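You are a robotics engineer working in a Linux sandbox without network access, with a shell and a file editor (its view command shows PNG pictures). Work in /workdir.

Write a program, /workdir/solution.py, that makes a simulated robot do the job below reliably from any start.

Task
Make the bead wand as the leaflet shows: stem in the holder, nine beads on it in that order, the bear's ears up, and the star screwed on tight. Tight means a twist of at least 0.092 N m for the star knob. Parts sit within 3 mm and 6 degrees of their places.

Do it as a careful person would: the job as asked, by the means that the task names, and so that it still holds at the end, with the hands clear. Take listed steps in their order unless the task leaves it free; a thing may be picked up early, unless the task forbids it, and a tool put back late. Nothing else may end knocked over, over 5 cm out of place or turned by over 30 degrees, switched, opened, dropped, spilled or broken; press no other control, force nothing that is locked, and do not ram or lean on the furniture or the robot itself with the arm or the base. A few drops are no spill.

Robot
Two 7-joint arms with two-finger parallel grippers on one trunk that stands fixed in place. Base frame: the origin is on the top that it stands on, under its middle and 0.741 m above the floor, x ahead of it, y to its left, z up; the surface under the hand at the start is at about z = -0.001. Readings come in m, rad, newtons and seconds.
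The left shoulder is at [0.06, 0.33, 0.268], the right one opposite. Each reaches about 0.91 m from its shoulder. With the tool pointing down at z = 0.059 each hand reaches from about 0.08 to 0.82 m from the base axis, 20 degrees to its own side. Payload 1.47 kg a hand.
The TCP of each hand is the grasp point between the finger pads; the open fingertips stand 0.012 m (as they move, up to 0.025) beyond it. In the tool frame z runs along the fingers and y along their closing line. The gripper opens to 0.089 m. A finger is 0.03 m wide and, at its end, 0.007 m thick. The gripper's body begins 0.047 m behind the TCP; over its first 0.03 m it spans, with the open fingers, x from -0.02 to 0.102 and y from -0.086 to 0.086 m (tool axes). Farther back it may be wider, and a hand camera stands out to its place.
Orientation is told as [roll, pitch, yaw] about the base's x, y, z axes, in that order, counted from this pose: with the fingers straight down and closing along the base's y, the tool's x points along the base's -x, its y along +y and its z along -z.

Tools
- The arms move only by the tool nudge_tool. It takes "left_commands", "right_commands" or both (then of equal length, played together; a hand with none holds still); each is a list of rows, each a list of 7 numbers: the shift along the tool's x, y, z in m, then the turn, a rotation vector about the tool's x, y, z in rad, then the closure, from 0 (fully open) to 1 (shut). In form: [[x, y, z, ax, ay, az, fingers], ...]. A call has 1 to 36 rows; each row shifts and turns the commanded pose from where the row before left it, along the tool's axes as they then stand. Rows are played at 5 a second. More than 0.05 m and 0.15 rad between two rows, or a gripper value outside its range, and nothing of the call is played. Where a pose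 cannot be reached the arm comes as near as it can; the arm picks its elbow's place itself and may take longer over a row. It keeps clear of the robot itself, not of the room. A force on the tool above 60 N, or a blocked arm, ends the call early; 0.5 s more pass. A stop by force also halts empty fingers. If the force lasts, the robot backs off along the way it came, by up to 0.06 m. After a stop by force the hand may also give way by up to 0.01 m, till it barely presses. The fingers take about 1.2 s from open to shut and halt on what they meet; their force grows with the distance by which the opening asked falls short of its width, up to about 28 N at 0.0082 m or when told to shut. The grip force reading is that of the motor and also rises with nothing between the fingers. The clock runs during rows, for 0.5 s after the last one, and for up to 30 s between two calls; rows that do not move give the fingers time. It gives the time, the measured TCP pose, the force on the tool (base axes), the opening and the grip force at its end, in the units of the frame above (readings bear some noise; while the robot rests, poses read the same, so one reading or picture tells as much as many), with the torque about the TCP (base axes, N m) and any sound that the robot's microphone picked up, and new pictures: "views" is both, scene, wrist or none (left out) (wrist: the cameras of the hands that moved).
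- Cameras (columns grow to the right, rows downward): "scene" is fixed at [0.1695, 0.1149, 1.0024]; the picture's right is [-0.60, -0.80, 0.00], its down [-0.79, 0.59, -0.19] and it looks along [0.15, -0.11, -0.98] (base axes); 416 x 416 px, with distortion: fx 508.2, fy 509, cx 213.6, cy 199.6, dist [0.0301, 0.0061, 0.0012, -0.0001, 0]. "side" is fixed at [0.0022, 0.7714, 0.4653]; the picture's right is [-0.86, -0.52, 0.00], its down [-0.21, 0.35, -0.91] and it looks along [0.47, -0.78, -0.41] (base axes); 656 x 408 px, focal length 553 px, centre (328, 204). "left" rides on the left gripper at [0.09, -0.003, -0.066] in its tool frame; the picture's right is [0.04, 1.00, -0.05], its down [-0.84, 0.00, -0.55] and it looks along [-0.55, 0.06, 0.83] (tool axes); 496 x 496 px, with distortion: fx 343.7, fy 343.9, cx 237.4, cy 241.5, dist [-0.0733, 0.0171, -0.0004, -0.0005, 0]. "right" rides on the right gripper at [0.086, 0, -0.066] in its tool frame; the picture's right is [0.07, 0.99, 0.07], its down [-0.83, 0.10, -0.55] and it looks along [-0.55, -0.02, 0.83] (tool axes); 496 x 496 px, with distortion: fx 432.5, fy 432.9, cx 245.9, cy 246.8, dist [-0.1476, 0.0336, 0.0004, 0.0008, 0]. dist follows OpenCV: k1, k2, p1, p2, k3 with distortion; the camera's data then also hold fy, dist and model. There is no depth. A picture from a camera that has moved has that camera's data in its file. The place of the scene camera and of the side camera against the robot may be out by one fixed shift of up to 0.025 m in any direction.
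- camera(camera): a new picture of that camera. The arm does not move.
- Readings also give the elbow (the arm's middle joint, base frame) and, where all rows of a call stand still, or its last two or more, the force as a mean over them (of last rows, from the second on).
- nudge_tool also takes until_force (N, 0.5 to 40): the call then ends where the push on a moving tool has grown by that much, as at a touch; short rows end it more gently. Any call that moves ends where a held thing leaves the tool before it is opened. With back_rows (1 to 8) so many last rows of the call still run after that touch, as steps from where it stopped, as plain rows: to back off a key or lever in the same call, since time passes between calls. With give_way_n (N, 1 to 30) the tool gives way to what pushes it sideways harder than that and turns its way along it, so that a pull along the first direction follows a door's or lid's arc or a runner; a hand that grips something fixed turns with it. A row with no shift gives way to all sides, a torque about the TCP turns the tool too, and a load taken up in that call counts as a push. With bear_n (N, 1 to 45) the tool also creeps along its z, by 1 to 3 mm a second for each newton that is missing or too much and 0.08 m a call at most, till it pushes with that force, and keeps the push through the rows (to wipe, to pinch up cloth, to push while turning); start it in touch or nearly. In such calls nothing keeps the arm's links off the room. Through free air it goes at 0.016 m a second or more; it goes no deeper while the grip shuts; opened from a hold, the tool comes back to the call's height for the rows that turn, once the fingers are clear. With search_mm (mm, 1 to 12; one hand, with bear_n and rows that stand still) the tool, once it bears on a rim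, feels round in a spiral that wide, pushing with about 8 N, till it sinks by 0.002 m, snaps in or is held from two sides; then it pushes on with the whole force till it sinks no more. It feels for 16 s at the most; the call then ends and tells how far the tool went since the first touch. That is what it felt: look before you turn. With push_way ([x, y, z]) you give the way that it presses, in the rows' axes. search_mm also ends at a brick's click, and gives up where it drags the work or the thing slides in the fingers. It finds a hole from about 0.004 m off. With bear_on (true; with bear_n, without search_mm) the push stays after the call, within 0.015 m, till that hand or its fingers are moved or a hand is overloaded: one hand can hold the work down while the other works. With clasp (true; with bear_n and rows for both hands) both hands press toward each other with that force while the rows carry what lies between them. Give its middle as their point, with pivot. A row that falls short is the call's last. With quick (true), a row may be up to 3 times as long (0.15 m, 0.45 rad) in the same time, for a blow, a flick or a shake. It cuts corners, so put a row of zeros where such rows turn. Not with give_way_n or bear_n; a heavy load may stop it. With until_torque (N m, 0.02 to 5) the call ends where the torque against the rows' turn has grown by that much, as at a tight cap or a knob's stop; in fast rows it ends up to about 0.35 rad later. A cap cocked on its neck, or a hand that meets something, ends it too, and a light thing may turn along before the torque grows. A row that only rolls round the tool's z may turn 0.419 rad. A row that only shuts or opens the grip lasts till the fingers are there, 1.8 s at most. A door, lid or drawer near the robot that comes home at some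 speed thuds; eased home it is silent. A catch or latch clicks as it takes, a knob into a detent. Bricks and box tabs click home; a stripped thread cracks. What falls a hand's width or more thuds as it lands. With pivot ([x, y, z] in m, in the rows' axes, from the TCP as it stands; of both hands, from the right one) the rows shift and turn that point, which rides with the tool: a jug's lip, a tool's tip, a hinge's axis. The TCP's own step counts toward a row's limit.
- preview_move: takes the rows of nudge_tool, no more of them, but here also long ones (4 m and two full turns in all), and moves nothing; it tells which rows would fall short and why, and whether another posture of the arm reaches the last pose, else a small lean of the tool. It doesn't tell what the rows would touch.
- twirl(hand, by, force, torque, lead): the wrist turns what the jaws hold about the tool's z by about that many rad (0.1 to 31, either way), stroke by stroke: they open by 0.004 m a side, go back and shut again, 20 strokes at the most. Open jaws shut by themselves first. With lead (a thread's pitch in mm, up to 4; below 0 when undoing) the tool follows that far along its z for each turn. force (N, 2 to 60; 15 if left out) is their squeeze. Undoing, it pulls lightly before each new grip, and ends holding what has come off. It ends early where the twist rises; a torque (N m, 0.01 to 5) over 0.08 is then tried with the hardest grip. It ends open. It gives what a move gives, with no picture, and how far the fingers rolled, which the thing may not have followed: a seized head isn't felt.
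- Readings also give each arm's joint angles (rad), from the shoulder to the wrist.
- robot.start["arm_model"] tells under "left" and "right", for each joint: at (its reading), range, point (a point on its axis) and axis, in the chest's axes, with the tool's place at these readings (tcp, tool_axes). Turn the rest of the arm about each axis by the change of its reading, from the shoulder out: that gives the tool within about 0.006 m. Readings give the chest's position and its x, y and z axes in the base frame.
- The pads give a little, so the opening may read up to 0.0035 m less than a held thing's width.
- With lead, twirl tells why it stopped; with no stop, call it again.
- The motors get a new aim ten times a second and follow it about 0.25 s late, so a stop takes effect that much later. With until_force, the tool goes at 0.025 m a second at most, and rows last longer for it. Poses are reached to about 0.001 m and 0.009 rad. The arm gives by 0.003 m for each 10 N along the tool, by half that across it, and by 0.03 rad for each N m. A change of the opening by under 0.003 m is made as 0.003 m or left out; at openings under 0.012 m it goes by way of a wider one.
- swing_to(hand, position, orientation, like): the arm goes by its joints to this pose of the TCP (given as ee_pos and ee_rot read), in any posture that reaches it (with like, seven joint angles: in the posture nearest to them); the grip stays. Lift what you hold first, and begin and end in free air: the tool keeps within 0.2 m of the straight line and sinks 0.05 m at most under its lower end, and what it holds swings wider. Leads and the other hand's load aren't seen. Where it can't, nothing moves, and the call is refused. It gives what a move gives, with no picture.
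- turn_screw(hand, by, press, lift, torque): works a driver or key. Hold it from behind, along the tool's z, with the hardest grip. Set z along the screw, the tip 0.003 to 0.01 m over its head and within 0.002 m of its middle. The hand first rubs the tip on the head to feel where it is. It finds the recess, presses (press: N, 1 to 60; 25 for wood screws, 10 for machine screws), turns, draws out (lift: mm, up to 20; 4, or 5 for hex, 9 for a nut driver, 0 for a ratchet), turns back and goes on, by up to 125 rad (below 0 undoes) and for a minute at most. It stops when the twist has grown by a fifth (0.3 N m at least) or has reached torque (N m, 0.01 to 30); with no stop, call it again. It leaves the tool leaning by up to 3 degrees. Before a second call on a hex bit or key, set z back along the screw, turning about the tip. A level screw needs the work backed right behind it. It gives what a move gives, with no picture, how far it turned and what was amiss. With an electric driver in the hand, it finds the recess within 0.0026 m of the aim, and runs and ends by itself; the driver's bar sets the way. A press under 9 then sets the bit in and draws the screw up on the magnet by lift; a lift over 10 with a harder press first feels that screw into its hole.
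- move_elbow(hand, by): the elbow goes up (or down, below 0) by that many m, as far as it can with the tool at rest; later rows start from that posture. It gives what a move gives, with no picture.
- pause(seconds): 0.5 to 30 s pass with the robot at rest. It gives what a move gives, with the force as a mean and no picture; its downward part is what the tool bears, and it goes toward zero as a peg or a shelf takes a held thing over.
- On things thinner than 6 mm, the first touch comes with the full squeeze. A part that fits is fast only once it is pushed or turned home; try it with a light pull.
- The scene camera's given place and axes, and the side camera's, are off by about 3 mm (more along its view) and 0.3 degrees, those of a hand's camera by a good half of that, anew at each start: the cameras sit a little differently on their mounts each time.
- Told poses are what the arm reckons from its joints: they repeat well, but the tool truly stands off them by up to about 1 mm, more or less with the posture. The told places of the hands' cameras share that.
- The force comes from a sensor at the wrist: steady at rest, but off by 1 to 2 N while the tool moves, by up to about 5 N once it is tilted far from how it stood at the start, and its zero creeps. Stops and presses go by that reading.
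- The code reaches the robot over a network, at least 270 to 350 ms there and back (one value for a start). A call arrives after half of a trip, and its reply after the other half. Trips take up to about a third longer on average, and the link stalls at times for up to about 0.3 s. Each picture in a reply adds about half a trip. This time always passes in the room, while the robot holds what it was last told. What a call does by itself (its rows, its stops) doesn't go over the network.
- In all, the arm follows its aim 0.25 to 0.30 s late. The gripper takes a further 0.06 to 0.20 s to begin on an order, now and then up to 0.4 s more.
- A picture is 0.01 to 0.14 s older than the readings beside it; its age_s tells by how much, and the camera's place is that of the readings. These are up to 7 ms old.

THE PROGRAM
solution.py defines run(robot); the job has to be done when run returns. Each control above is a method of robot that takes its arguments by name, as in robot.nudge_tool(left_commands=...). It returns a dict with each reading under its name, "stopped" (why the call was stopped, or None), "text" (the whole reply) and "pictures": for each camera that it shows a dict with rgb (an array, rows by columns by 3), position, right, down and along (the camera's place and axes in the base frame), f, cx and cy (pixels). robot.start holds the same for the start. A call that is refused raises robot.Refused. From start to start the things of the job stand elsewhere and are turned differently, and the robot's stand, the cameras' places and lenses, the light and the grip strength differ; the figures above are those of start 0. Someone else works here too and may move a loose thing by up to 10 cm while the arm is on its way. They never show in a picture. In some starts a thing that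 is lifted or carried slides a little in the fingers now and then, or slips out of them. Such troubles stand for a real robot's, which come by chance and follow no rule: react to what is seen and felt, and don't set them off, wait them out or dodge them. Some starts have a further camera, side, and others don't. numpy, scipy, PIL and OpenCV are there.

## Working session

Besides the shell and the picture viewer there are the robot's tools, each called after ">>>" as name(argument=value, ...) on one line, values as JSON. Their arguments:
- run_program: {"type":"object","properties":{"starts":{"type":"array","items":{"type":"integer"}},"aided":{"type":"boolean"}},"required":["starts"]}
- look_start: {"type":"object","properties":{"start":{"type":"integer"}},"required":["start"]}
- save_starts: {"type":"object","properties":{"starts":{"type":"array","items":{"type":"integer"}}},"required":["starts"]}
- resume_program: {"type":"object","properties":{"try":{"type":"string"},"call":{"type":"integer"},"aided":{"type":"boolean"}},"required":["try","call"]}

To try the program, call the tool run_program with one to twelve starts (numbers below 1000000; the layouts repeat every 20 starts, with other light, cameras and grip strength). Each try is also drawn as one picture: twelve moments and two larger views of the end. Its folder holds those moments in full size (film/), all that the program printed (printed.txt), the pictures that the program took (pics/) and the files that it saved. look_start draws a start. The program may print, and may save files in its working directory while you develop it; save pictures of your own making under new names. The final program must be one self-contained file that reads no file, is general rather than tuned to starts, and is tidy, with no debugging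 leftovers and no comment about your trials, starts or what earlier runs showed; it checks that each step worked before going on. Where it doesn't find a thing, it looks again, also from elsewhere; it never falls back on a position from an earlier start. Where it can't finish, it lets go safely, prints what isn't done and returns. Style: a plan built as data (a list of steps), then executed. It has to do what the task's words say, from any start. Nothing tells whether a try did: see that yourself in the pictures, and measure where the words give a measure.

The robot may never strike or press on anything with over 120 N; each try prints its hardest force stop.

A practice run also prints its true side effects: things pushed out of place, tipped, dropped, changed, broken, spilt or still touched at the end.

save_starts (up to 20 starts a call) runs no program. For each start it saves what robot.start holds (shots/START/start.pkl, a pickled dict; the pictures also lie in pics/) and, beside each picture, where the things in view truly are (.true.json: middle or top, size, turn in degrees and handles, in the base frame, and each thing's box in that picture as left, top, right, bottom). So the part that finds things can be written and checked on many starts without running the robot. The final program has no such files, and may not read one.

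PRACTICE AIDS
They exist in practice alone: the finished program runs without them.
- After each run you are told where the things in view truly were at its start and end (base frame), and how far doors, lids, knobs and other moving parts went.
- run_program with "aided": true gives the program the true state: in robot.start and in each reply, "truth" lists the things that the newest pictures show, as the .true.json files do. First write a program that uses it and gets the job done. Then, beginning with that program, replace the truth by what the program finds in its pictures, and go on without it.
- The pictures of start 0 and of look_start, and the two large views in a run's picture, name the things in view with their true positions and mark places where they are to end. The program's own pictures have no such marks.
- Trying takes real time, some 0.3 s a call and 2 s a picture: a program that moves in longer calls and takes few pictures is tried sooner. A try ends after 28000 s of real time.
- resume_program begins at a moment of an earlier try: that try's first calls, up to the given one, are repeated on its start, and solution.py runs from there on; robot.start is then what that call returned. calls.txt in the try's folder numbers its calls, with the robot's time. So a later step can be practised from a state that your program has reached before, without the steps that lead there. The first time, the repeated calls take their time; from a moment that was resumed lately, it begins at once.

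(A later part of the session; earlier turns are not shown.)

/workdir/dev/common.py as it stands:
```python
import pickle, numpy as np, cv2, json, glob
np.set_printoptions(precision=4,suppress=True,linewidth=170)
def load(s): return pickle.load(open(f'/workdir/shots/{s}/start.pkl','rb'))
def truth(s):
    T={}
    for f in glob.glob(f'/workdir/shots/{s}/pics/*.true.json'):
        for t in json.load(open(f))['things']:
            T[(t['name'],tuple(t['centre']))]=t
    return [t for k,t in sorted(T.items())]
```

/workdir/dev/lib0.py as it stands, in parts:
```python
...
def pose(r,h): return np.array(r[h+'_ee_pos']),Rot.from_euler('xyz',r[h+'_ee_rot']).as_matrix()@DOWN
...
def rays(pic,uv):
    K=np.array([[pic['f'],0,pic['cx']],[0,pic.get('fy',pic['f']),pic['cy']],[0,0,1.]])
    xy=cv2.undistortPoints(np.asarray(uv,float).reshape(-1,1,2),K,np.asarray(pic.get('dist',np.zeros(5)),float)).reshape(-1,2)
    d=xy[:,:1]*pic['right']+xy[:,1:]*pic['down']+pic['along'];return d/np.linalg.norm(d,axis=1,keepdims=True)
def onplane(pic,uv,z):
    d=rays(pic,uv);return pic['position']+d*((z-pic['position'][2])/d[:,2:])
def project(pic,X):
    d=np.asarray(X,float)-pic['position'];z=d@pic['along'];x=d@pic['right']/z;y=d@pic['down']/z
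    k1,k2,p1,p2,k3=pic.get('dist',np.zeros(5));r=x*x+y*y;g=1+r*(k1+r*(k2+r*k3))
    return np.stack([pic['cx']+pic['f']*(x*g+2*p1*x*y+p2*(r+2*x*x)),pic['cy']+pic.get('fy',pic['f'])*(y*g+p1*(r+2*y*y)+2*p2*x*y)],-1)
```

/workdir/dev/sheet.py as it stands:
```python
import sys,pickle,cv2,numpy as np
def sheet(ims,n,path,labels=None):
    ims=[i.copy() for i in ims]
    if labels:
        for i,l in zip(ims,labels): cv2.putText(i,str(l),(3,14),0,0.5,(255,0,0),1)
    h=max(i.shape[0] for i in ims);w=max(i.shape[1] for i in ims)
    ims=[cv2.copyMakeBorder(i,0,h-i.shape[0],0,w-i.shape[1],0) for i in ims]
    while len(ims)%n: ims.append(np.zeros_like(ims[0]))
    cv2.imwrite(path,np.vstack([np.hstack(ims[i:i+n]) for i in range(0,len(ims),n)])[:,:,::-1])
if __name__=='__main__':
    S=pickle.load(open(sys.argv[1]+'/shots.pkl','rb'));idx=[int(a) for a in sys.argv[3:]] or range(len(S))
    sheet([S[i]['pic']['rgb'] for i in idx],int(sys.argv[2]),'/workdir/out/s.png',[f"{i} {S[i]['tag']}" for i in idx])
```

>>> run_program(starts=[1], aided=true)

```text
start 1: the program ran to its end; ended at 59 s after 44 calls; force stops 0; side effects: none; picture: runs/004_start1/film.png
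truly, at the start (base frame, m): wand stem middle [0.39, -0.011, 0.007], turned 3.0 degrees; white ring bead middle [0.423, -0.224, -0.005], turned 52.0 degrees; purple round bead middle [0.116, -0.567, -0.002], turned 116.0 degrees; yellow cube bead middle [0.273, -0.233, -0.002], turned -10.0 degrees; pink round bead middle [0.265, -0.27, -0.002], turned 116.0 degrees; bear head bead middle [0.387, -0.159, 0.0], turned -53.0 degrees; green round bead middle [0.377, -0.479, -0.002], turned 47.0 degrees; blue cube bead middle [0.283, -0.041, -0.002], turned -65.0 degrees; pink round bead middle [0.288, 0.066, -0.002], turned -116.0 degrees; white ring bead middle [0.188, -0.181, -0.005], turned -174.0 degrees; star knob middle [0.26, -0.47, -0.004], turned 21.0 degrees; wand leaflet middle [0.575, -0.176, 0.129], turned -88.0 degrees; red cube bead middle [0.301, 0.004, -0.002], turned -109.0 degrees; orange round bead middle [0.249, -0.397, -0.002], turned -158.0 degrees; white lidded tub middle [0.615, 0.238, 0.022], turned -82.0 degrees; yellow lidded tub middle [0.637, -0.633, 0.022], turned -52.0 degrees
truly, at the end (base frame, m): wand stem middle [0.39, -0.011, 0.007], turned 3.0 degrees; white ring bead middle [0.423, -0.224, -0.005], turned 52.0 degrees; purple round bead middle [0.116, -0.567, -0.002], turned 116.0 degrees; yellow cube bead middle [0.273, -0.233, -0.002], turned -10.0 degrees; pink round bead middle [0.265, -0.27, -0.002], turned 116.0 degrees; bear head bead middle [0.387, -0.159, 0.0], turned -53.0 degrees; green round bead middle [0.377, -0.479, -0.002], turned 47.0 degrees; blue cube bead middle [0.283, -0.041, -0.002], turned -65.0 degrees; pink round bead middle [0.288, 0.066, -0.002], turned -116.0 degrees; white ring bead middle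 [0.188, -0.181, -0.005], turned -174.0 degrees; star knob middle [0.26, -0.47, -0.004], turned 21.0 degrees; red cube bead middle [0.301, 0.004, -0.002], turned -109.0 degrees; white lidded tub middle [0.615, 0.238, 0.022], turned -82.0 degrees; wand leaflet middle [0.575, -0.176, 0.129], turned -88.0 degrees; pink lidded tub middle [0.611, 0.333, 0.022], turned -87.0 degrees
.01, 0.269]}, {'name': 'pink lidded tub', 'centre': [0.611, 0.333, 0.022], 'size': [0.072, 0.072, 0.063], 'yaw': -87.0, 'tilt': 0, 'foot_top_z': [-0.01, 0.054]}], 'pictures': {}}
{'stopped': None, 'text': 'every row is in reach', 'every row is in reach': '', 'truth': [{'name': 'wand stem', 'centre': [0.39, -0.011, 0.007], 'size': [0.012, 0.014, 0.205], 'yaw': 3.0, 'tilt': 90, 'foot_top_z': [0.001, 0.013]}, {'name': 'white ring bead', 'centre': [0.423, -0.224, -0.005], 'size': [0.018, 0.018, 0.01], 'yaw': 52.0, 'tilt': 0, 'foot_top_z': [-0.01, 0.0]}, {'name': 'purple round bead', 'centre': [0.116, -0.567, -0.002], 'size': [0.019, 0.019, 0.015], 'yaw': 116.0, 'tilt': 0, 'foot_top_z': [-0.01, 0.005]}, {'name': 'yellow cube bead', 'centre': [0.273, -0.233, -0.002], 'size': [0.015, 0.015, 0.015], 'yaw': -10.0, 'tilt': 0, 'foot_top_z': [-0.01, 0.005]}, {'name': 'pink round bead', 'centre': [0.265, -0.27, -0.002], 'size': [0.019, 0.019, 0.015], 'yaw': 116.0, 'tilt': 0, 'foot_top_z': [-0.01, 0.005]}, {'name': 'bear head bead', 'centre': [0.387, -0.159, 0.0], 'size': [0.025, 0.025, 0.02], 'yaw': -53.0, 'tilt': 0, 'foot_top_z': [-0.01, 0.01]}, {'name': 'green round bead', 'centre': [0.377, -0.479, -0.002], 'size': [0.019, 0.019, 0.015], 'yaw': 47.0, 'tilt': 0, 'foot_top_z': [-0.01, 0.005]}, {'name': 'blue cube bead', 'centre': [0.283, -0.041, -0.002], 'size': [0.015, 0.015, 0.015], 'yaw': -65.0, 'tilt': 0, 'foot_top_z':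 [-0.01, 0.005]}, {'name': 'pink round bead', 'centre': [0.288, 0.066, -0.002], 'size': [0.019, 0.019, 0.015], 'yaw': -116.0, 'tilt': 0, 'foot_top_z': [-0.01, 0.005]}, {'name': 'white ring bead', 'centre': [0.188, -0.181, -0.005], 'size': [0.018, 0.018, 0.01], 'yaw': -174.0, 'tilt': 0, 'foot_top_z': [-0.01, 0.0]}, {'name': 'star knob', 'centre': [0.26, -0.47, -0.004], 'size': [0.033, 0.013, 0.042], 'yaw': 21.0, 'tilt': 93, 'foot_top_z': [-0.011, 0.004]}, {'name': 'red cube bead', 'centre': [0.301, 0.004, -0.002], 'size': [0.015, 0.015, 0.015], 'yaw': -109.0, 'tilt': 0, 'foot_top_z': [-0.01, 0.005]}, {'name': 'white lidded tub', 'centre': [0.615, 0.238, 0.022], 'size': [0.072, 0.072, 0.063], 'yaw': -82.0, 'tilt': 0, 'foot_top_z': [-0.01, 0.054]}, {'name': 'wand leaflet', 'centre': [0.575, -0.176, 0.129], 'size': [0.441, 0.202, 0.278], 'yaw': -88.0, 'tilt': 0, 'foot_top_z': [-0.01, 0.269]}, {'name': 'pink lidded tub', 'centre': [0.611, 0.333, 0.022], 'size': [0.072, 0.072, 0.063], 'yaw': -87.0, 'tilt': 0, 'foot_top_z': [-0.01, 0.054]}], 'pictures': {}}
```

```bash
cd /workdir; grep -v '^right_\|^left_\|^chest' runs/004_start1/printed.txt | cut -c1-330 | sed "s/'truth.*//"; cd dev; python3 - <<'E'
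from common import *
from lib0 import *
from sheet import sheet
S=pickle.load(open('../runs/004_start1/shots.pkl','rb'))
ims=[]
# rectify onto the tool's xz or yz plane
for i,ax,rng,zr,st,off in [(1,0,.13,(-.24,.04),.0005,0),(2,1,.13,(-.24,.04),.0005,0),(3,1,.13,(-.24,.04),.0005,0),(4,1,.13,(-.24,.04),.0005,0),(5,1,.052,(-.072,.04),.0002,0),(6,0,.052,(-.072,.04),.0002,-.02)]:
    s=S[i];p,R=pose(s['r'],'left')
    Z,U=np.meshgrid(np.arange(*zr,st),np.arange(-rng,rng,st),indexing='ij');P=np.zeros(Z.shape+(3,));P[...,2]=Z;P[...,ax]=U;P[...,1-ax]=off
    uv=project(s['pic'],P@R.T+p).astype(np.float32);im=cv2.remap(s['pic']['rgb'],uv[...,0],uv[...,1],2);im=(255*(im/255.)**.6).astype(np.uint8)
    g=.02 if st>.0003 else .01
    for z in np.arange(-.24,.041,g):
        for u in np.arange(-.12,.121,g): cv2.circle(im,(int((u+rng)/st),int((z-zr[0])/st)),1+2*(abs(u)+abs(z)<1e-6),(255,0,0),-1)
    ims.append(im);print(s['tag'],R.T@(s['pic']['position']-p))
sheet(ims,3,'../out/s.png')
E
```

```text
like [ 0.5123 -0.4114  0.1697  2.373   0.0733  1.1756 -2.5017]
swing left t 2.0 err [-1.   0.3 -0.3] [ 0.004 -0.003  0.   ] [0.51, -0.415, 0.176, 2.377, 0.072, 1.175, -2.499] None
   fk err [-0.3303 -0.247  -0.2662]
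like [-0.5357 -0.7923  0.297   2.3667  1.1788  1.8316  1.3667]
swing right t 4.5 err [-0.0691  0.3141  0.2838] [-0.003   0.0011  0.0007] [-0.543, -0.794, 0.302, 2.363, 1.18, 1.836, 1.368] None
   fk err [0.1    0.1025 0.3425]
fingers 0.7 0.0266 0.0 6.8
like [ 0.7353 -0.4053 -0.0262  2.3737 -0.0111  1.173  -0.8561]
swing left t 10.4 err [-0.1  0.3  0.1] [ 0.002 -0.     0.001] [0.716, -0.405, -0.009, 2.374, -0.005, 1.175, -0.86] None
   fk err [-0.2804  0.2479 -0.4324]
fingers 0 0.0888 0.0 13.3
like [ 0.0407 -0.491   0.5711  2.3652  0.2757  1.2119  2.0288]
swing left t 18.4 err [-0.4  0.1 -0.3] [-0.002 -0.002  0.001] [0.045, -0.494, 0.567, 2.37, 0.276, 1.208, 2.03] None
   fk err [ 0.2148  0.403  -0.1135]
fingers 1 0.0 21.0 20.6
like [-0.4729 -0.84    0.8696  2.5057  1.646   1.4214  1.3634]
swing right t 22.9 err [-0.3249  0.3669 -0.0262] [-0.003  -0.0027  0.0018] [-0.431, -0.805, 0.852, 2.503, 1.623, 1.377, 1.36] None
   fk err [ 0.0079  0.0943 -0.1087]
fingers 0.7 0.0266 0.1 24.6
like [ 0.5276 -0.4105  0.1563  2.3731  0.0674  1.1752 -2.4964]
swing left t 31.3 err [-0.2  0.3 -0.2] [-0.001 -0.002 -0.   ] [0.531, -0.414, 0.154, 2.377, 0.066, 1.171, -2.496] None
   fk err [ 0.0779 -0.255   0.1766]
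time: 31.3
[0.3299, 0.1003, 0.25] [-0.001, -0.003, 0.002] [0.531, -0.414, 0.154, 2.377, 0.066, 1.171, -2.494]
[0.3299, 0.1003, 0.25] [-0.003, -0.003, 0.002] [0.531, -0.414, 0.154, 2.377, 0.066, 1.171, -2.494]
[0.3299, 0.1003, 0.25] [-0.003, -0.003, 0.002] [0.531, -0.414, 0.154, 2.377, 0.066, 1.171, -2.494]
[0.3299, 0.1003, 0.25] [-0.003, -0.003, 0.002] [0.531, -0.414, 0.154, 2.377, 0.066, 1.171, -2.494]
[0.3299, 0.1003, 0.25] [-0.003, -0.003, 0.002]
[0.3299, 0.1003, 0.25] [-0.001, -0.003, 0.002]
[0.3288, 0.1005, 0.2498] [-0.003, -0.003, 0.002]
[0.3289, 0.1006, 0.2497] [-0.001, -0.003, 0.002]
[0.3289, 0.1006, 0.2497] [-0.003, -0.003, 0.002]
[0.3274, 0.0997, 0.2498] [-0.001, -0.003, 0.002]
[0.3285, 0.0995, 0.2497] [-0.001, -0.003, 0.002]
[0.3284, 0.0995, 0.2498] [-0.003, -0.003, 0.002]
[0.3284, 0.0995, 0.2497] [-0.003, -0.003, 0.002]
[0.3299, 0.1002, 0.2497] [-0.003, -0.003, 0.002]
[0.3298, 0.1001, 0.2497] [-0.003, -0.003, 0.002]
[0.3298, 0.1001, 0.2497] [-0.003, -0.003, 0.002]
[0.3299, 0.1002, 0.2473] [-0.001, -0.003, 0.002]
[0.33, 0.1001, 0.2442] [-0.001, -0.002, 0.002]
[0.3298, 0.1002, 0.2409] [-0.001, -0.002, 0.002]
[0.3301, 0.1, 0.2377] [-0.001, -0.003, 0.002]
[0.3301, 0.0999, 0.2355] [-0.003, -0.003, 0.002]
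[0.3301, 0.1, 0.2321] [-0.001, -0.002, 0.002]
[0.3301, 0.1002, 0.2378] [-0.003, -0.003, 0.002] [0.534, -0.407, 0.154, 2.405, 0.066, 1.133, -2.494]
[0.33, 0.1003, 0.2443] [-0.003, -0.003, 0.002] [0.534, -0.41, 0.152, 2.391, 0.066, 1.154, -2.494]
[0.3299, 0.1003, 0.2506] [-0.003, -0.003, 0.002] [0.534, -0.415, 0.15, 2.377, 0.066, 1.171, -2.494]
{'stopped': None, 'text': 'left hand would fall short: row 3 (row 3: joint 1, 7 at its end (1 is at the shoulder); short by 0.002 m and 0.332 rad; another posture of the arm reaches the last pose)', 'left hand would fall short': 'row 3 (row 3: joint 1, 7 at its end (1 is at the shoulder); short by 0.002 m and 0.332 rad; another 
{'stopped': None, 'text': 'every row is in reach', 'every row is in reach': '', 
side .7 [ 0.0016 -0.3275 -0.1427]
front .7 [ 0.3277  0.0016 -0.1424]
front open [ 0.3277  0.0009 -0.1426]
back shut [-0.3281 -0.0012 -0.1415]
back near .7 [-0.1581 -0.0004 -0.0285]
side near .7 [ 0.0004 -0.158  -0.0284]
```

View /workdir/out/s.png

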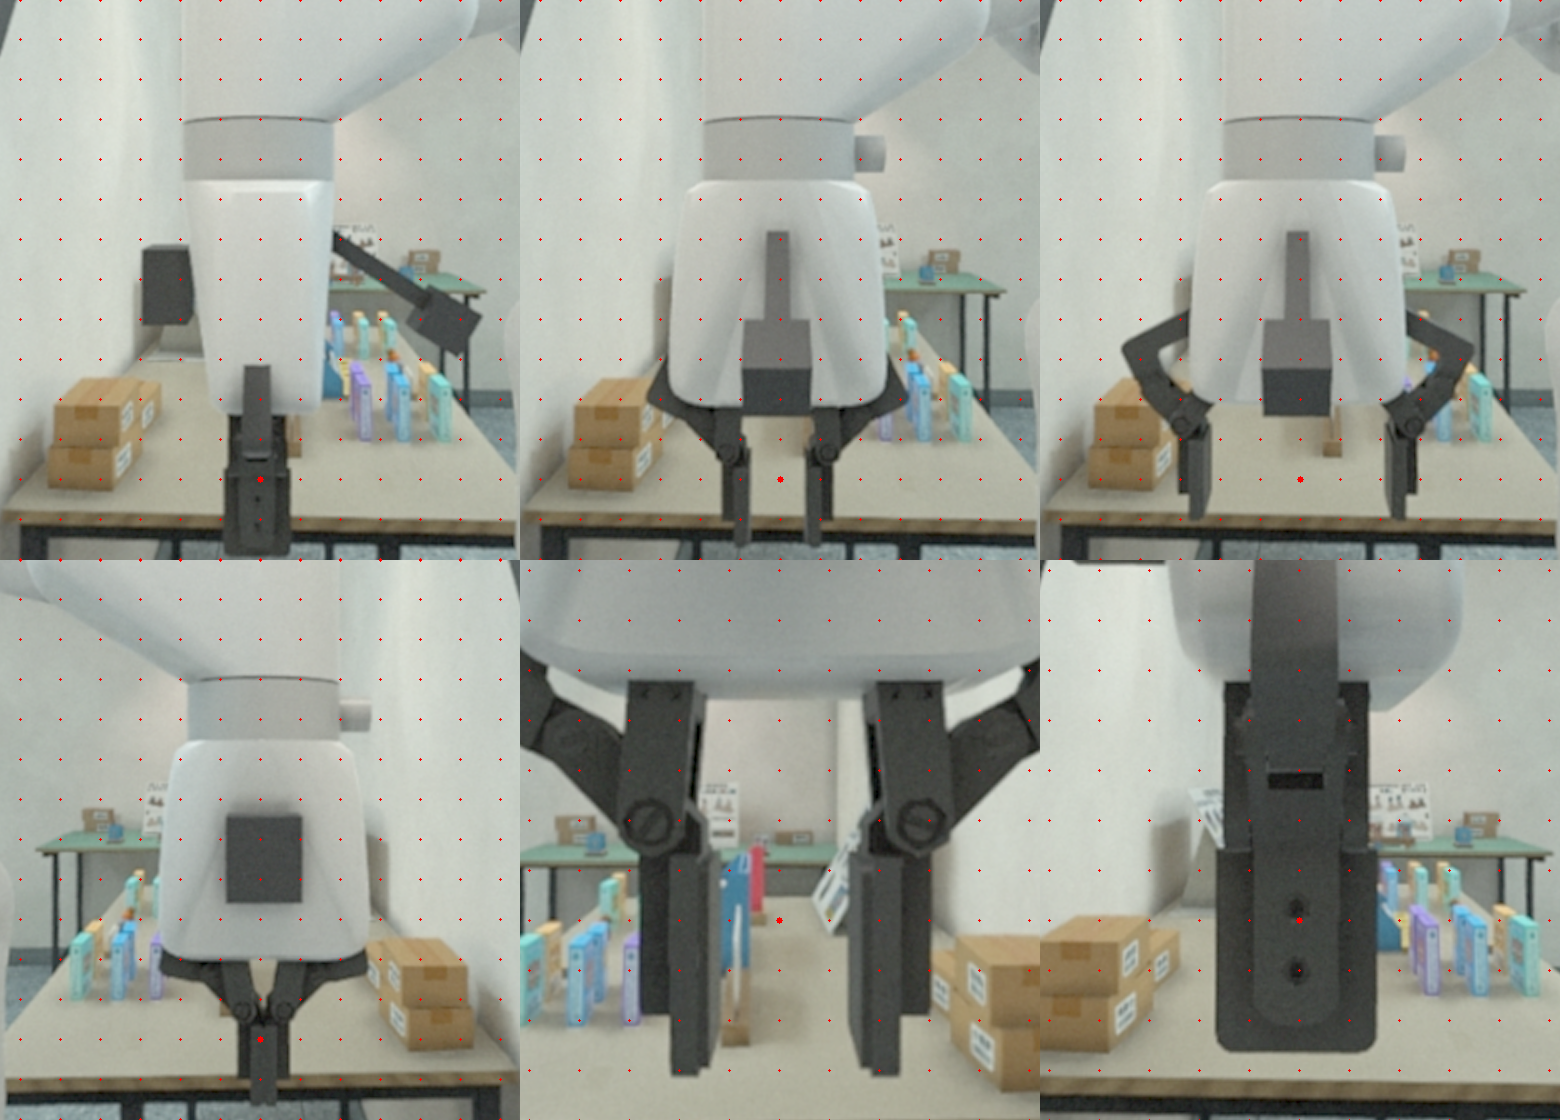

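```bash
cd /workdir; mkdir -p src; cat > src/10_base.py <<'E'
"""Builds the bead wand: stem into the holder, beads in the leaflet's order, star screwed tight.

Lengths are in metres, angles in radians, and places in the robot's base frame unless said otherwise.
"""
import itertools
from dataclasses import dataclass, field

import cv2
import numpy as np
from scipy import ndimage, optimize
from scipy.spatial.transform import Rotation

# ------------------------------------------------------------------------------------------------
# Geometry
# ------------------------------------------------------------------------------------------------

EX, EY, UP = np.eye(3)
FINGERS_DOWN = np.diag([-1.0, 1.0, -1.0])
HANDS = ("left", "right")


class Trouble(Exception):
    """A step, or one attempt at it, did not work."""


def norm(v):
    return np.linalg.norm(v, axis=-1)


def unit(v):
    v = np.asarray(v, float)
    return v / np.maximum(norm(v), 1e-12)[..., None]


def level(v):
    return np.asarray(v, float) * (1, 1, 0)


def heading(angle):
    return np.stack([np.cos(angle), np.sin(angle), np.zeros_like(angle, float)], -1)


def bearing(v):
    return float(np.arctan2(v[1], v[0]))


def wrap(angle, period=2 * np.pi):
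    return (angle + period / 2) % period - period / 2


def turn(vector):
    return Rotation.from_rotvec(vector).as_matrix()


def turn_vector(matrix):
    return Rotation.from_matrix(matrix).as_rotvec()


def attitude(yaw, lean=0.0):
    """Tool axes with a level closing line; a lean above 0 brings the camera over the fingertips."""
    return turn(UP * yaw) @ turn(EY * lean) @ FINGERS_DOWN


def ring(centre, axis, radius, count=48):
    """Points on a circle about an axis."""
    first = unit(np.cross(axis, EX if abs(axis[0]) < 0.8 else EY))
    angles = np.linspace(0, 2 * np.pi, count, endpoint=False)[:, None]
    return centre + radius * (np.cos(angles) * first + np.sin(angles) * np.cross(axis, first))


def meet(origins, directions):
    """The point nearest to several lines of sight, and its largest distance from any of them."""
    origins, directions = np.asarray(origins), np.asarray(directions)
    across = np.eye(3) - directions[:, :, None] * directions[:, None, :]
    point = np.linalg.lstsq(across.sum(0), np.einsum("nij,nj->i", across, origins), rcond=None)[0]
    return point, norm(np.einsum("nij,nj->ni", across, point - origins)).max()


@dataclass
class Pose:
    """A place p and axes R (as columns)."""
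    p: np.ndarray
    R: np.ndarray

    def __matmul__(self, other):
        return Pose(self.out(other.p), self.R @ other.R)

    def inverse(self):
        return Pose(-self.R.T @ self.p, self.R.T)

    def out(self, points):
        return np.asarray(points) @ self.R.T + self.p

    def into(self, points):
        return (np.asarray(points) - self.p) @ self.R

    def shifted(self, by):
        return Pose(self.p + by, self.R)

    def turned(self, vector, about):
        spin = turn(vector)
        return Pose(about + spin @ (self.p - about), spin @ self.R)


def pose_with(local, at, axes):
    """The pose with these axes whose own point `local` lies at `at`."""
    return Pose(np.asarray(at) - axes @ np.asarray(local), axes)


E
cat > src/20_arm.py <<'E'
# ------------------------------------------------------------------------------------------------
# The robot's body
# ------------------------------------------------------------------------------------------------

FULL_OPENING = 0.089
FINGER_HALF_WIDTH = 0.016
FINGER_CORNER = 0.0035
PALM = -0.047


def fingertip(opening):
    """How far the fingertips stand beyond the TCP; they swing on links as the jaws open."""
    return -0.0295 + np.sqrt(0.0547 ** 2 - (opening / 2 - 0.009) ** 2)


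def chain(start, end, radius, count):
    """Balls (x, y, z, radius) in a row."""
    return np.column_stack([np.linspace(start, end, count), np.broadcast_to(radius, count)])


def hand_balls(opening):
    """The gripper with its camera, without the fingers' blades, as balls in tool axes."""
    half, tip = opening / 2, fingertip(opening)
    balls = [chain((0.045, 0, -0.116), (0.078, 0, -0.092), 0.010, 3),
             chain((0.094, 0, -0.078), (0.094, 0, -0.078), 0.024, 1),
             chain((-0.043, 0, -0.092), (-0.043, 0, -0.110), 0.024, 2),
             chain((0, 0, -0.165), (0, 0.045, -0.165), (0.042, 0.013), 2),
             chain((0, -0.016, -0.130), (0, 0.016, -0.130), 0.039, 2),
             chain((0, -0.022, -0.100), (0, 0.022, -0.100), 0.035, 3),
             chain((0, -0.028, -0.069), (0, 0.028, -0.069), 0.029, 3)]
    for side in (-1, 1):
        knuckle = (0, side * (0.046 + 0.7 * half), -0.046 - 0.5 * half)
        balls.append(chain(knuckle, (0, side * (half + 0.011), tip - 0.046), 0.015, 3))
    return np.vstack(balls)


def finger_balls(opening):
    """The fingers' blades as small balls in tool axes."""
    half, tip = opening / 2, fingertip(opening)
    edge = FINGER_HALF_WIDTH - FINGER_CORNER
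    balls = []
    for side in (-1, 1):
        y = side * (half + FINGER_CORNER)
        balls.append(chain((-edge, y, tip - FINGER_CORNER), (edge, y, tip - FINGER_CORNER), FINGER_CORNER, 5))
        for back in (0.012, 0.022, 0.033):
            balls.append(chain((-edge, y, tip - back), (edge, y, tip - back), 0.004, 2))
            balls.append(chain((-0.003, side * (half + 0.006), tip - back),
                               (0.003, side * (half + 0.006), tip - back), 0.006, 2))
    return np.vstack(balls)


class Arm:
    """Kinematics and rough shape of one arm; every method takes many postures at once."""

    def __init__(self, model, chest):
        self.home = np.array(model["at"])
        self.limits = np.array(model["range"])
        self.points = chest.out(model["point"])
        self.axes = unit(model["axis"]) @ chest.R.T
        self.tool = chest @ Pose(np.array(model["tcp"]), turn(turn_vector(np.array(model["tool_axes"]).T)))
        self.cross = np.array([np.cross(np.eye(3), axis) for axis in self.axes])
        self.shoulder = self.points[0]
        shoulder, _, top, elbow, wrist, _, flange = self.points
        side2, side4, side6 = self.axes[[1, 3, 5]]
        upper = unit(top - shoulder)
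        fore = self.axes[4] * np.sign(self.axes[4] @ (wrist - elbow))
        back = -self.tool.R[:, 2]
        self.links = [
            chain(shoulder - 0.02 * side2, shoulder + 0.03 * side2, 0.064, 2),
            np.vstack([chain(shoulder + 0.075 * side2, shoulder + 0.07 * side2 + 0.11 * upper, 0.056, 3),
                       chain(shoulder + 0.03 * side2 + 0.15 * upper, shoulder + 0.19 * upper, 0.058, 2)]),
            np.vstack([chain(shoulder + 0.24 * upper, elbow, 0.055, 2),
                       chain(elbow - 0.025 * side4, elbow + 0.03 * side4, 0.055, 2)]),
            np.vstack([chain(elbow + 0.07 * side4, wrist - 0.25 * fore + 0.055 * side4, 0.05, 4),
                       chain(wrist - 0.22 * fore + 0.02 * side4, wrist - 0.18 * fore, 0.052, 2)]),
            np.vstack([chain(wrist - 0.13 * fore, wrist - 0.08 * fore + 0.02 * side6, 0.048, 2),
                       chain(wrist - 0.04 * fore + 0.05 * side6, wrist + 0.055 * side6, 0.043, 2)]),
            np.vstack([chain(wrist, flange + 0.105 * back, 0.047, 3),
                       chain(flange + 0.075 * back, flange + 0.045 * back, 0.043, 2)])]

    def frames(self, q):
        """Turn and shift of each link from where it is at home."""
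        change = np.atleast_2d(q) - self.home
        spin, shift = np.broadcast_to(np.eye(3), (len(change), 3, 3)), np.zeros((len(change), 3))
        result = []
        for angle, cross, point in zip(change.T, self.cross, self.points):
            own = (np.eye(3) + np.sin(angle)[:, None, None] * cross
                   + (1 - np.cos(angle))[:, None, None] * (cross @ cross))
            anchor = spin @ point + shift
            spin = spin @ own
            shift = anchor - spin @ point
            result.append((spin, shift))
        return result

    def tool_at(self, frames):
        spin, shift = frames[-1]
        return spin @ self.tool.p + shift, spin @ self.tool.R

    def pose(self, q):
        place, axes = self.tool_at(self.frames(q))
        return Pose(place[0], axes[0])

    def solve(self, places, axes, seeds, rounds=40):
        """Postures near the seeds that put the tool at these poses, and which of them do."""
        q = np.array(seeds, float)
        places, axes = np.broadcast_to(places, (len(q), 3)), np.broadcast_to(axes, (len(q), 3, 3))
        busy = np.arange(len(q))
        for _ in range(rounds):
            frames = self.frames(q[busy])
            place, has = self.tool_at(frames)
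            miss = np.hstack([places[busy] - place, 0.3 * turn_vector(axes[busy] @ has.transpose(0, 2, 1))])
            columns = []
            for (spin, shift), axis, point in zip(frames, self.axes, self.points):
                columns.append(np.hstack([np.cross(spin @ axis, place - spin @ point - shift), 0.3 * spin @ axis]))
            off = norm(miss) > 1e-4
            busy, miss, jacobian = busy[off], miss[off], np.stack(columns, 1)[off]
            if not len(busy):
                break
            normal = jacobian.transpose(0, 2, 1) @ jacobian + 2e-4 * np.eye(6)
            step = (jacobian @ np.linalg.solve(normal, miss[..., None]))[..., 0]
            step *= np.minimum(1, 0.5 / np.abs(step).max(1, keepdims=True))
            q[busy] = np.clip(q[busy] + step, self.limits[:, 0] + 0.08, self.limits[:, 1] - 0.08)
        return q, ~np.isin(np.arange(len(q)), busy)

    def shape(self, q, *in_tool):
        """Balls of the six links, then those given in tool axes: one array (posture, ball, 4) for each."""
        frames = self.frames(q)
        place, axes = self.tool_at(frames)
        placed = []
        for balls, (spin, shift) in zip([*self.links, *in_tool], frames[:6] + [(axes, place)] * len(in_tool)):
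            centres = balls[:, :3] @ spin.transpose(0, 2, 1) + shift[:, None]
            placed.append(np.dstack([centres, np.broadcast_to(balls[:, 3], centres.shape[:2])]))
        return placed


E
cd dev; cat > ov.py <<'E'
from common import *
from lib0 import project
from sheet import sheet
exec(open('../src/10_base.py').read()+open('../src/20_arm.py').read())
ims=[]
for s,c in [(12,'side'),(17,'side'),(4,'side'),(7,'side')]:
    d=load(s);pic=d['pictures'][c];im=cv2.resize(pic['rgb'],None,fx=1.4,fy=1.4)
    for h in HANDS:
        a=Arm(d['arm_model'][h],Pose(np.array(d['chest position']),np.eye(3)))
        for k,B in enumerate(a.shape(a.home,hand_balls(.089))):
            for b in B[0]:
                z=(b[:3]-pic['position'])@pic['along']
                if z>.1: cv2.circle(im,tuple((project(pic,b[:3])*1.4).astype(int).tolist()),int(1.4*b[3]*pic['f']/z),[(255,0,0),(0,160,0),(0,0,255)][k%3],1)
    ims.append(im)
sheet(ims,2,'../out/s.png')
E
python3 ov.py
```

```text
(no output)
```

View /workdir/out/s.png

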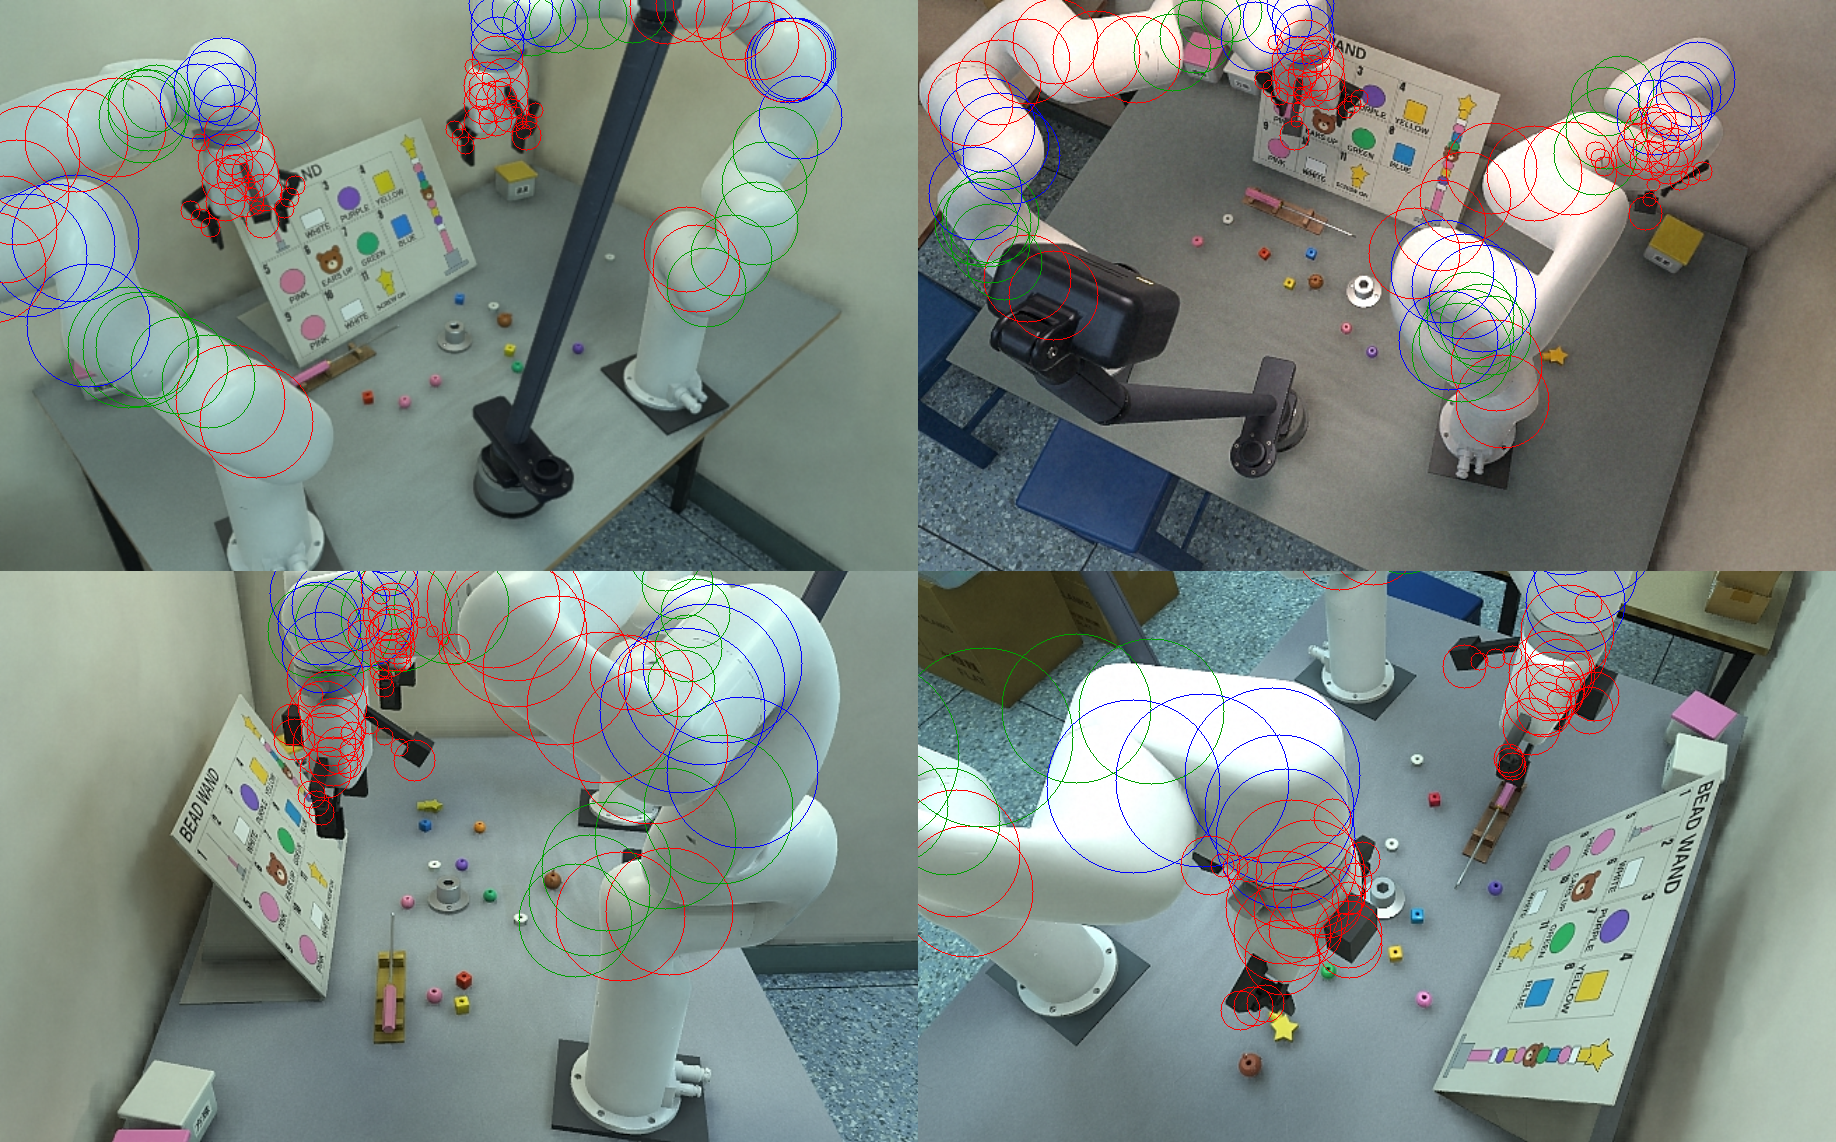

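```bash
cd /workdir; python3 - <<'E'
s=open('src/20_arm.py').read()
a=s.index("        self.links = [");b=s.index("    def frames")
s=s[:a]+'''        self.links = [
            chain(shoulder, shoulder - 0.06 * side2, 0.062, 2),
            np.vstack([chain(shoulder - 0.105 * side2, shoulder - 0.10 * side2 + 0.15 * upper, 0.052, 4),
                       chain(shoulder - 0.05 * side2 + 0.16 * upper, shoulder + 0.17 * upper, 0.054, 2)]),
            np.vstack([chain(shoulder + 0.23 * upper, elbow, 0.056, 3),
                       chain(elbow + 0.015 * side4, elbow - 0.05 * side4, 0.052, 2)]),
            np.vstack([chain(elbow - 0.09 * side4, wrist - 0.21 * fore - 0.085 * side4, 0.048, 4),
                       chain(wrist - 0.205 * fore - 0.04 * side4, wrist - 0.20 * fore, 0.05, 2)]),
            np.vstack([chain(wrist - 0.15 * fore, wrist - 0.05 * fore, 0.046, 3),
                       chain(wrist - 0.015 * side6, wrist + 0.03 * side6, 0.046, 2)]),
            np.vstack([chain(wrist + 0.075 * side6, flange + 0.135 * back + 0.005 * side6, 0.045, 3),
                       chain(flange + 0.09 * back, flange + 0.045 * back, 0.043, 2)])]

'''+s[b:]
s=s.replace("chain((0.094, 0, -0.078), (0.094, 0, -0.078), 0.024, 1)","chain((0.094, 0, -0.080), (0.094, 0, -0.080), 0.023, 1)")
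open('src/20_arm.py','w').write(s)
E
cd dev; sed -i "s/for s,c in .*/for s,c in [(11,'side'),(17,'side'),(4,'side'),(7,'side')]:/; s/1\.4/1.15/g" ov.py; python3 ov.py; python3 - <<'E'
from common import *
from lib0 import *
exec(open('../src/10_base.py').read())
def tri(obs):
    P=[load(s)['pictures'][c] for s,c,_ in obs];print(meet([p['position'] for p in P],[rays(p,o[2])[0] for p,o in zip(P,obs)]))
# pole foot, pole top
tri([(12,'side',(520/1.4,437/1.4)),(17,'side',((1268-918)/1.4,405/1.4)),(10,'side',(490,160))])
tri([(12,'side',(660/1.4,15/1.4)),(17,'side',((1118-918)/1.4,405/1.4))])
tri([(12,'side',(490/1.4,400/1.4)),(17,'side',((1278-918)/1.4,358/1.4)),(10,'side',(443,157))])
tri([(12,'side',(510/1.4,492/1.4)),(10,'side',(475,205))])
p=load(5)['pictures']['scene'];print(onplane(p,[[493-416,695-416],[493-416,783-416],[757-416,682-416],[766-416,770-416],[613-416,719-416]],0.0))
E
```

```text
(array([-0.0003, -0.0034,  0.1158]), np.float64(0.0038129893796149473))
(array([-0.1547, -0.0061,  0.7217]), np.float64(0.0018433754344021004))
(array([ 0.0768, -0.0016,  0.1231]), np.float64(0.00774375809252924))
(array([ 0.0032, -0.0025,  0.0057]), np.float64(0.007295463344159665))
[[ 0.1468  0.2617  0.    ]
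 [-0.0235  0.2582  0.    ]
 [ 0.149  -0.2716  0.    ]
 [-0.0236 -0.2706  0.    ]
 [ 0.0883  0.0228  0.    ]]
```

View /workdir/out/s.png

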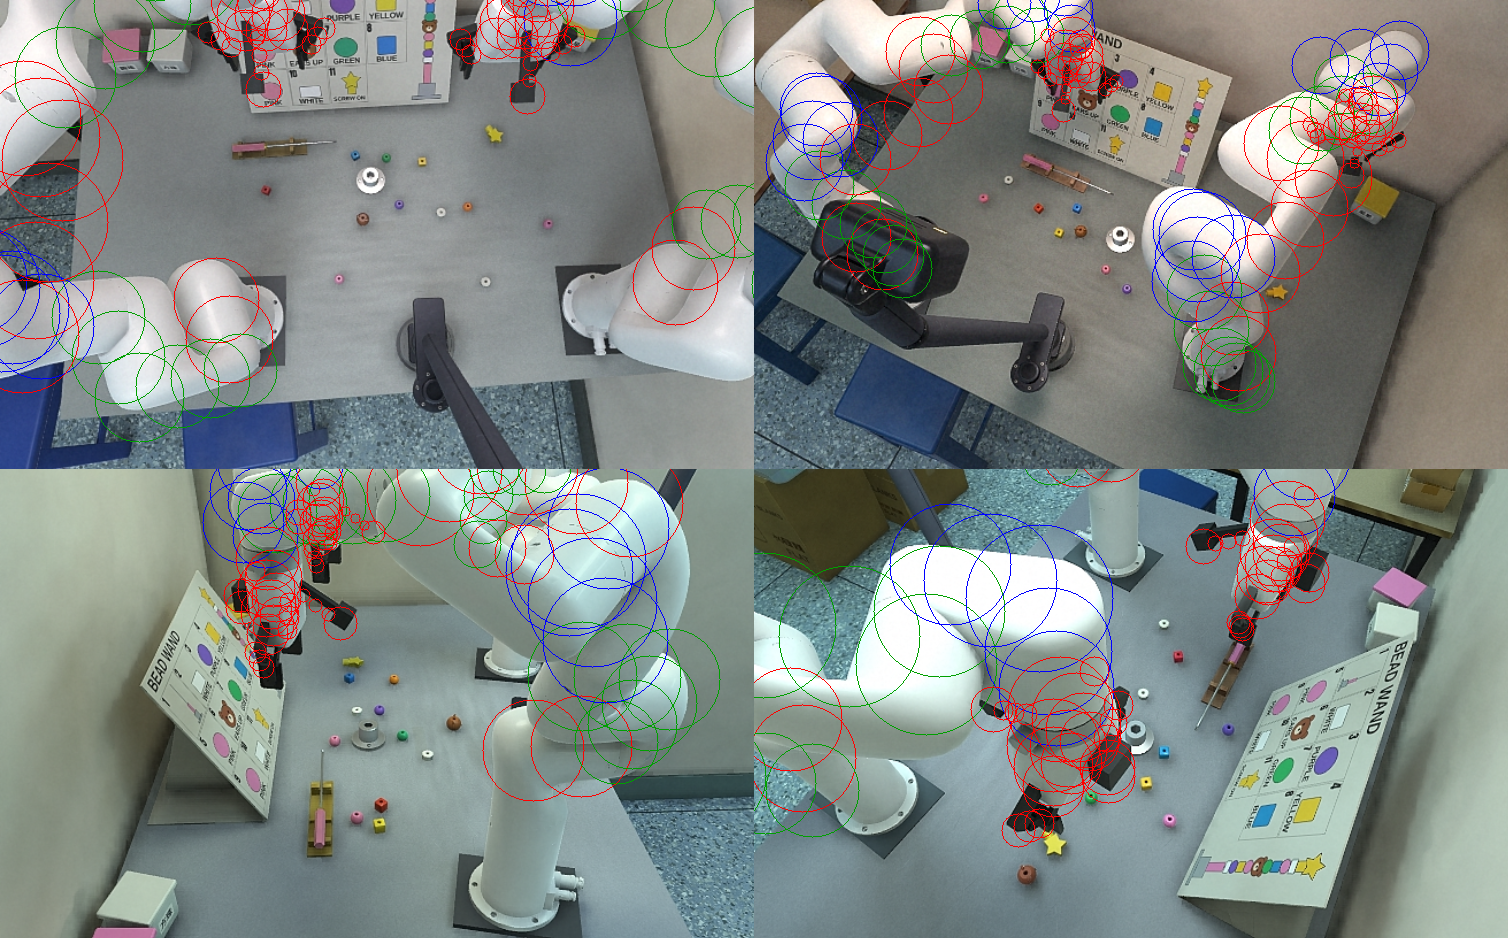

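```bash
cd /workdir; python3 - <<'E'
s=open('src/20_arm.py').read()
a=s.index("        self.links = [");b=s.index("    def frames")
s=s[:a]+'''        self.links = [
            chain(shoulder, shoulder + 0.06 * side2, 0.062, 2),
            np.vstack([chain(shoulder + 0.09 * side2, shoulder + 0.09 * side2 + 0.15 * upper, 0.052, 4),
                       chain(shoulder + 0.05 * side2 + 0.16 * upper, shoulder + 0.17 * upper, 0.054, 2)]),
            np.vstack([chain(shoulder + 0.23 * upper, elbow, 0.056, 3),
                       chain(elbow + 0.015 * side4, elbow - 0.05 * side4, 0.052, 2)]),
            np.vstack([chain(elbow - 0.09 * side4, wrist - 0.21 * fore - 0.085 * side4, 0.048, 4),
                       chain(wrist - 0.205 * fore - 0.04 * side4, wrist - 0.20 * fore, 0.05, 2)]),
            np.vstack([chain(wrist - 0.15 * fore, wrist - 0.05 * fore - 0.035 * side6, 0.045, 3),
                       chain(wrist - 0.05 * side6, wrist, 0.044, 2)]),
            np.vstack([chain(wrist + 0.05 * side6, flange + 0.14 * back + 0.005 * side6, 0.045, 3),
                       chain(flange + 0.09 * back, flange + 0.045 * back, 0.043, 2)])]

'''+s[b:]
s=s.replace("side2, side4, side6 = self.axes[[1, 3, 5]]","side2, side4, side6 = self.axes[[1, 3, 5]] * np.sign(self.axes[0, 2])  # the arms mirror each other")
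open('src/20_arm.py','w').write(s)
E
cd dev; sed -i "s/1\.15/1.0/g" ov.py; python3 ov.py; python3 - <<'E'
from common import *
from lib0 import *
from sheet import sheet
S=pickle.load(open('../runs/003_start0/shots.pkl','rb'))
ims=[]
for i,(u,v),r in [(0,(243,165),40),(1,(238,205),50),(7,(355,320),50),(3,(185,160),30),(2,(243,172),85),(6,(245,162),45),(7,(160,278),45),(1,(210,272),25)]:
    ims.append(cv2.resize(S[i]['pic']['rgb'][v-r:v+r,u-r:u+r],(360,360),interpolation=cv2.INTER_CUBIC))
sheet(ims,4,'../out/z.png')
E
```

```text
(no output)
```

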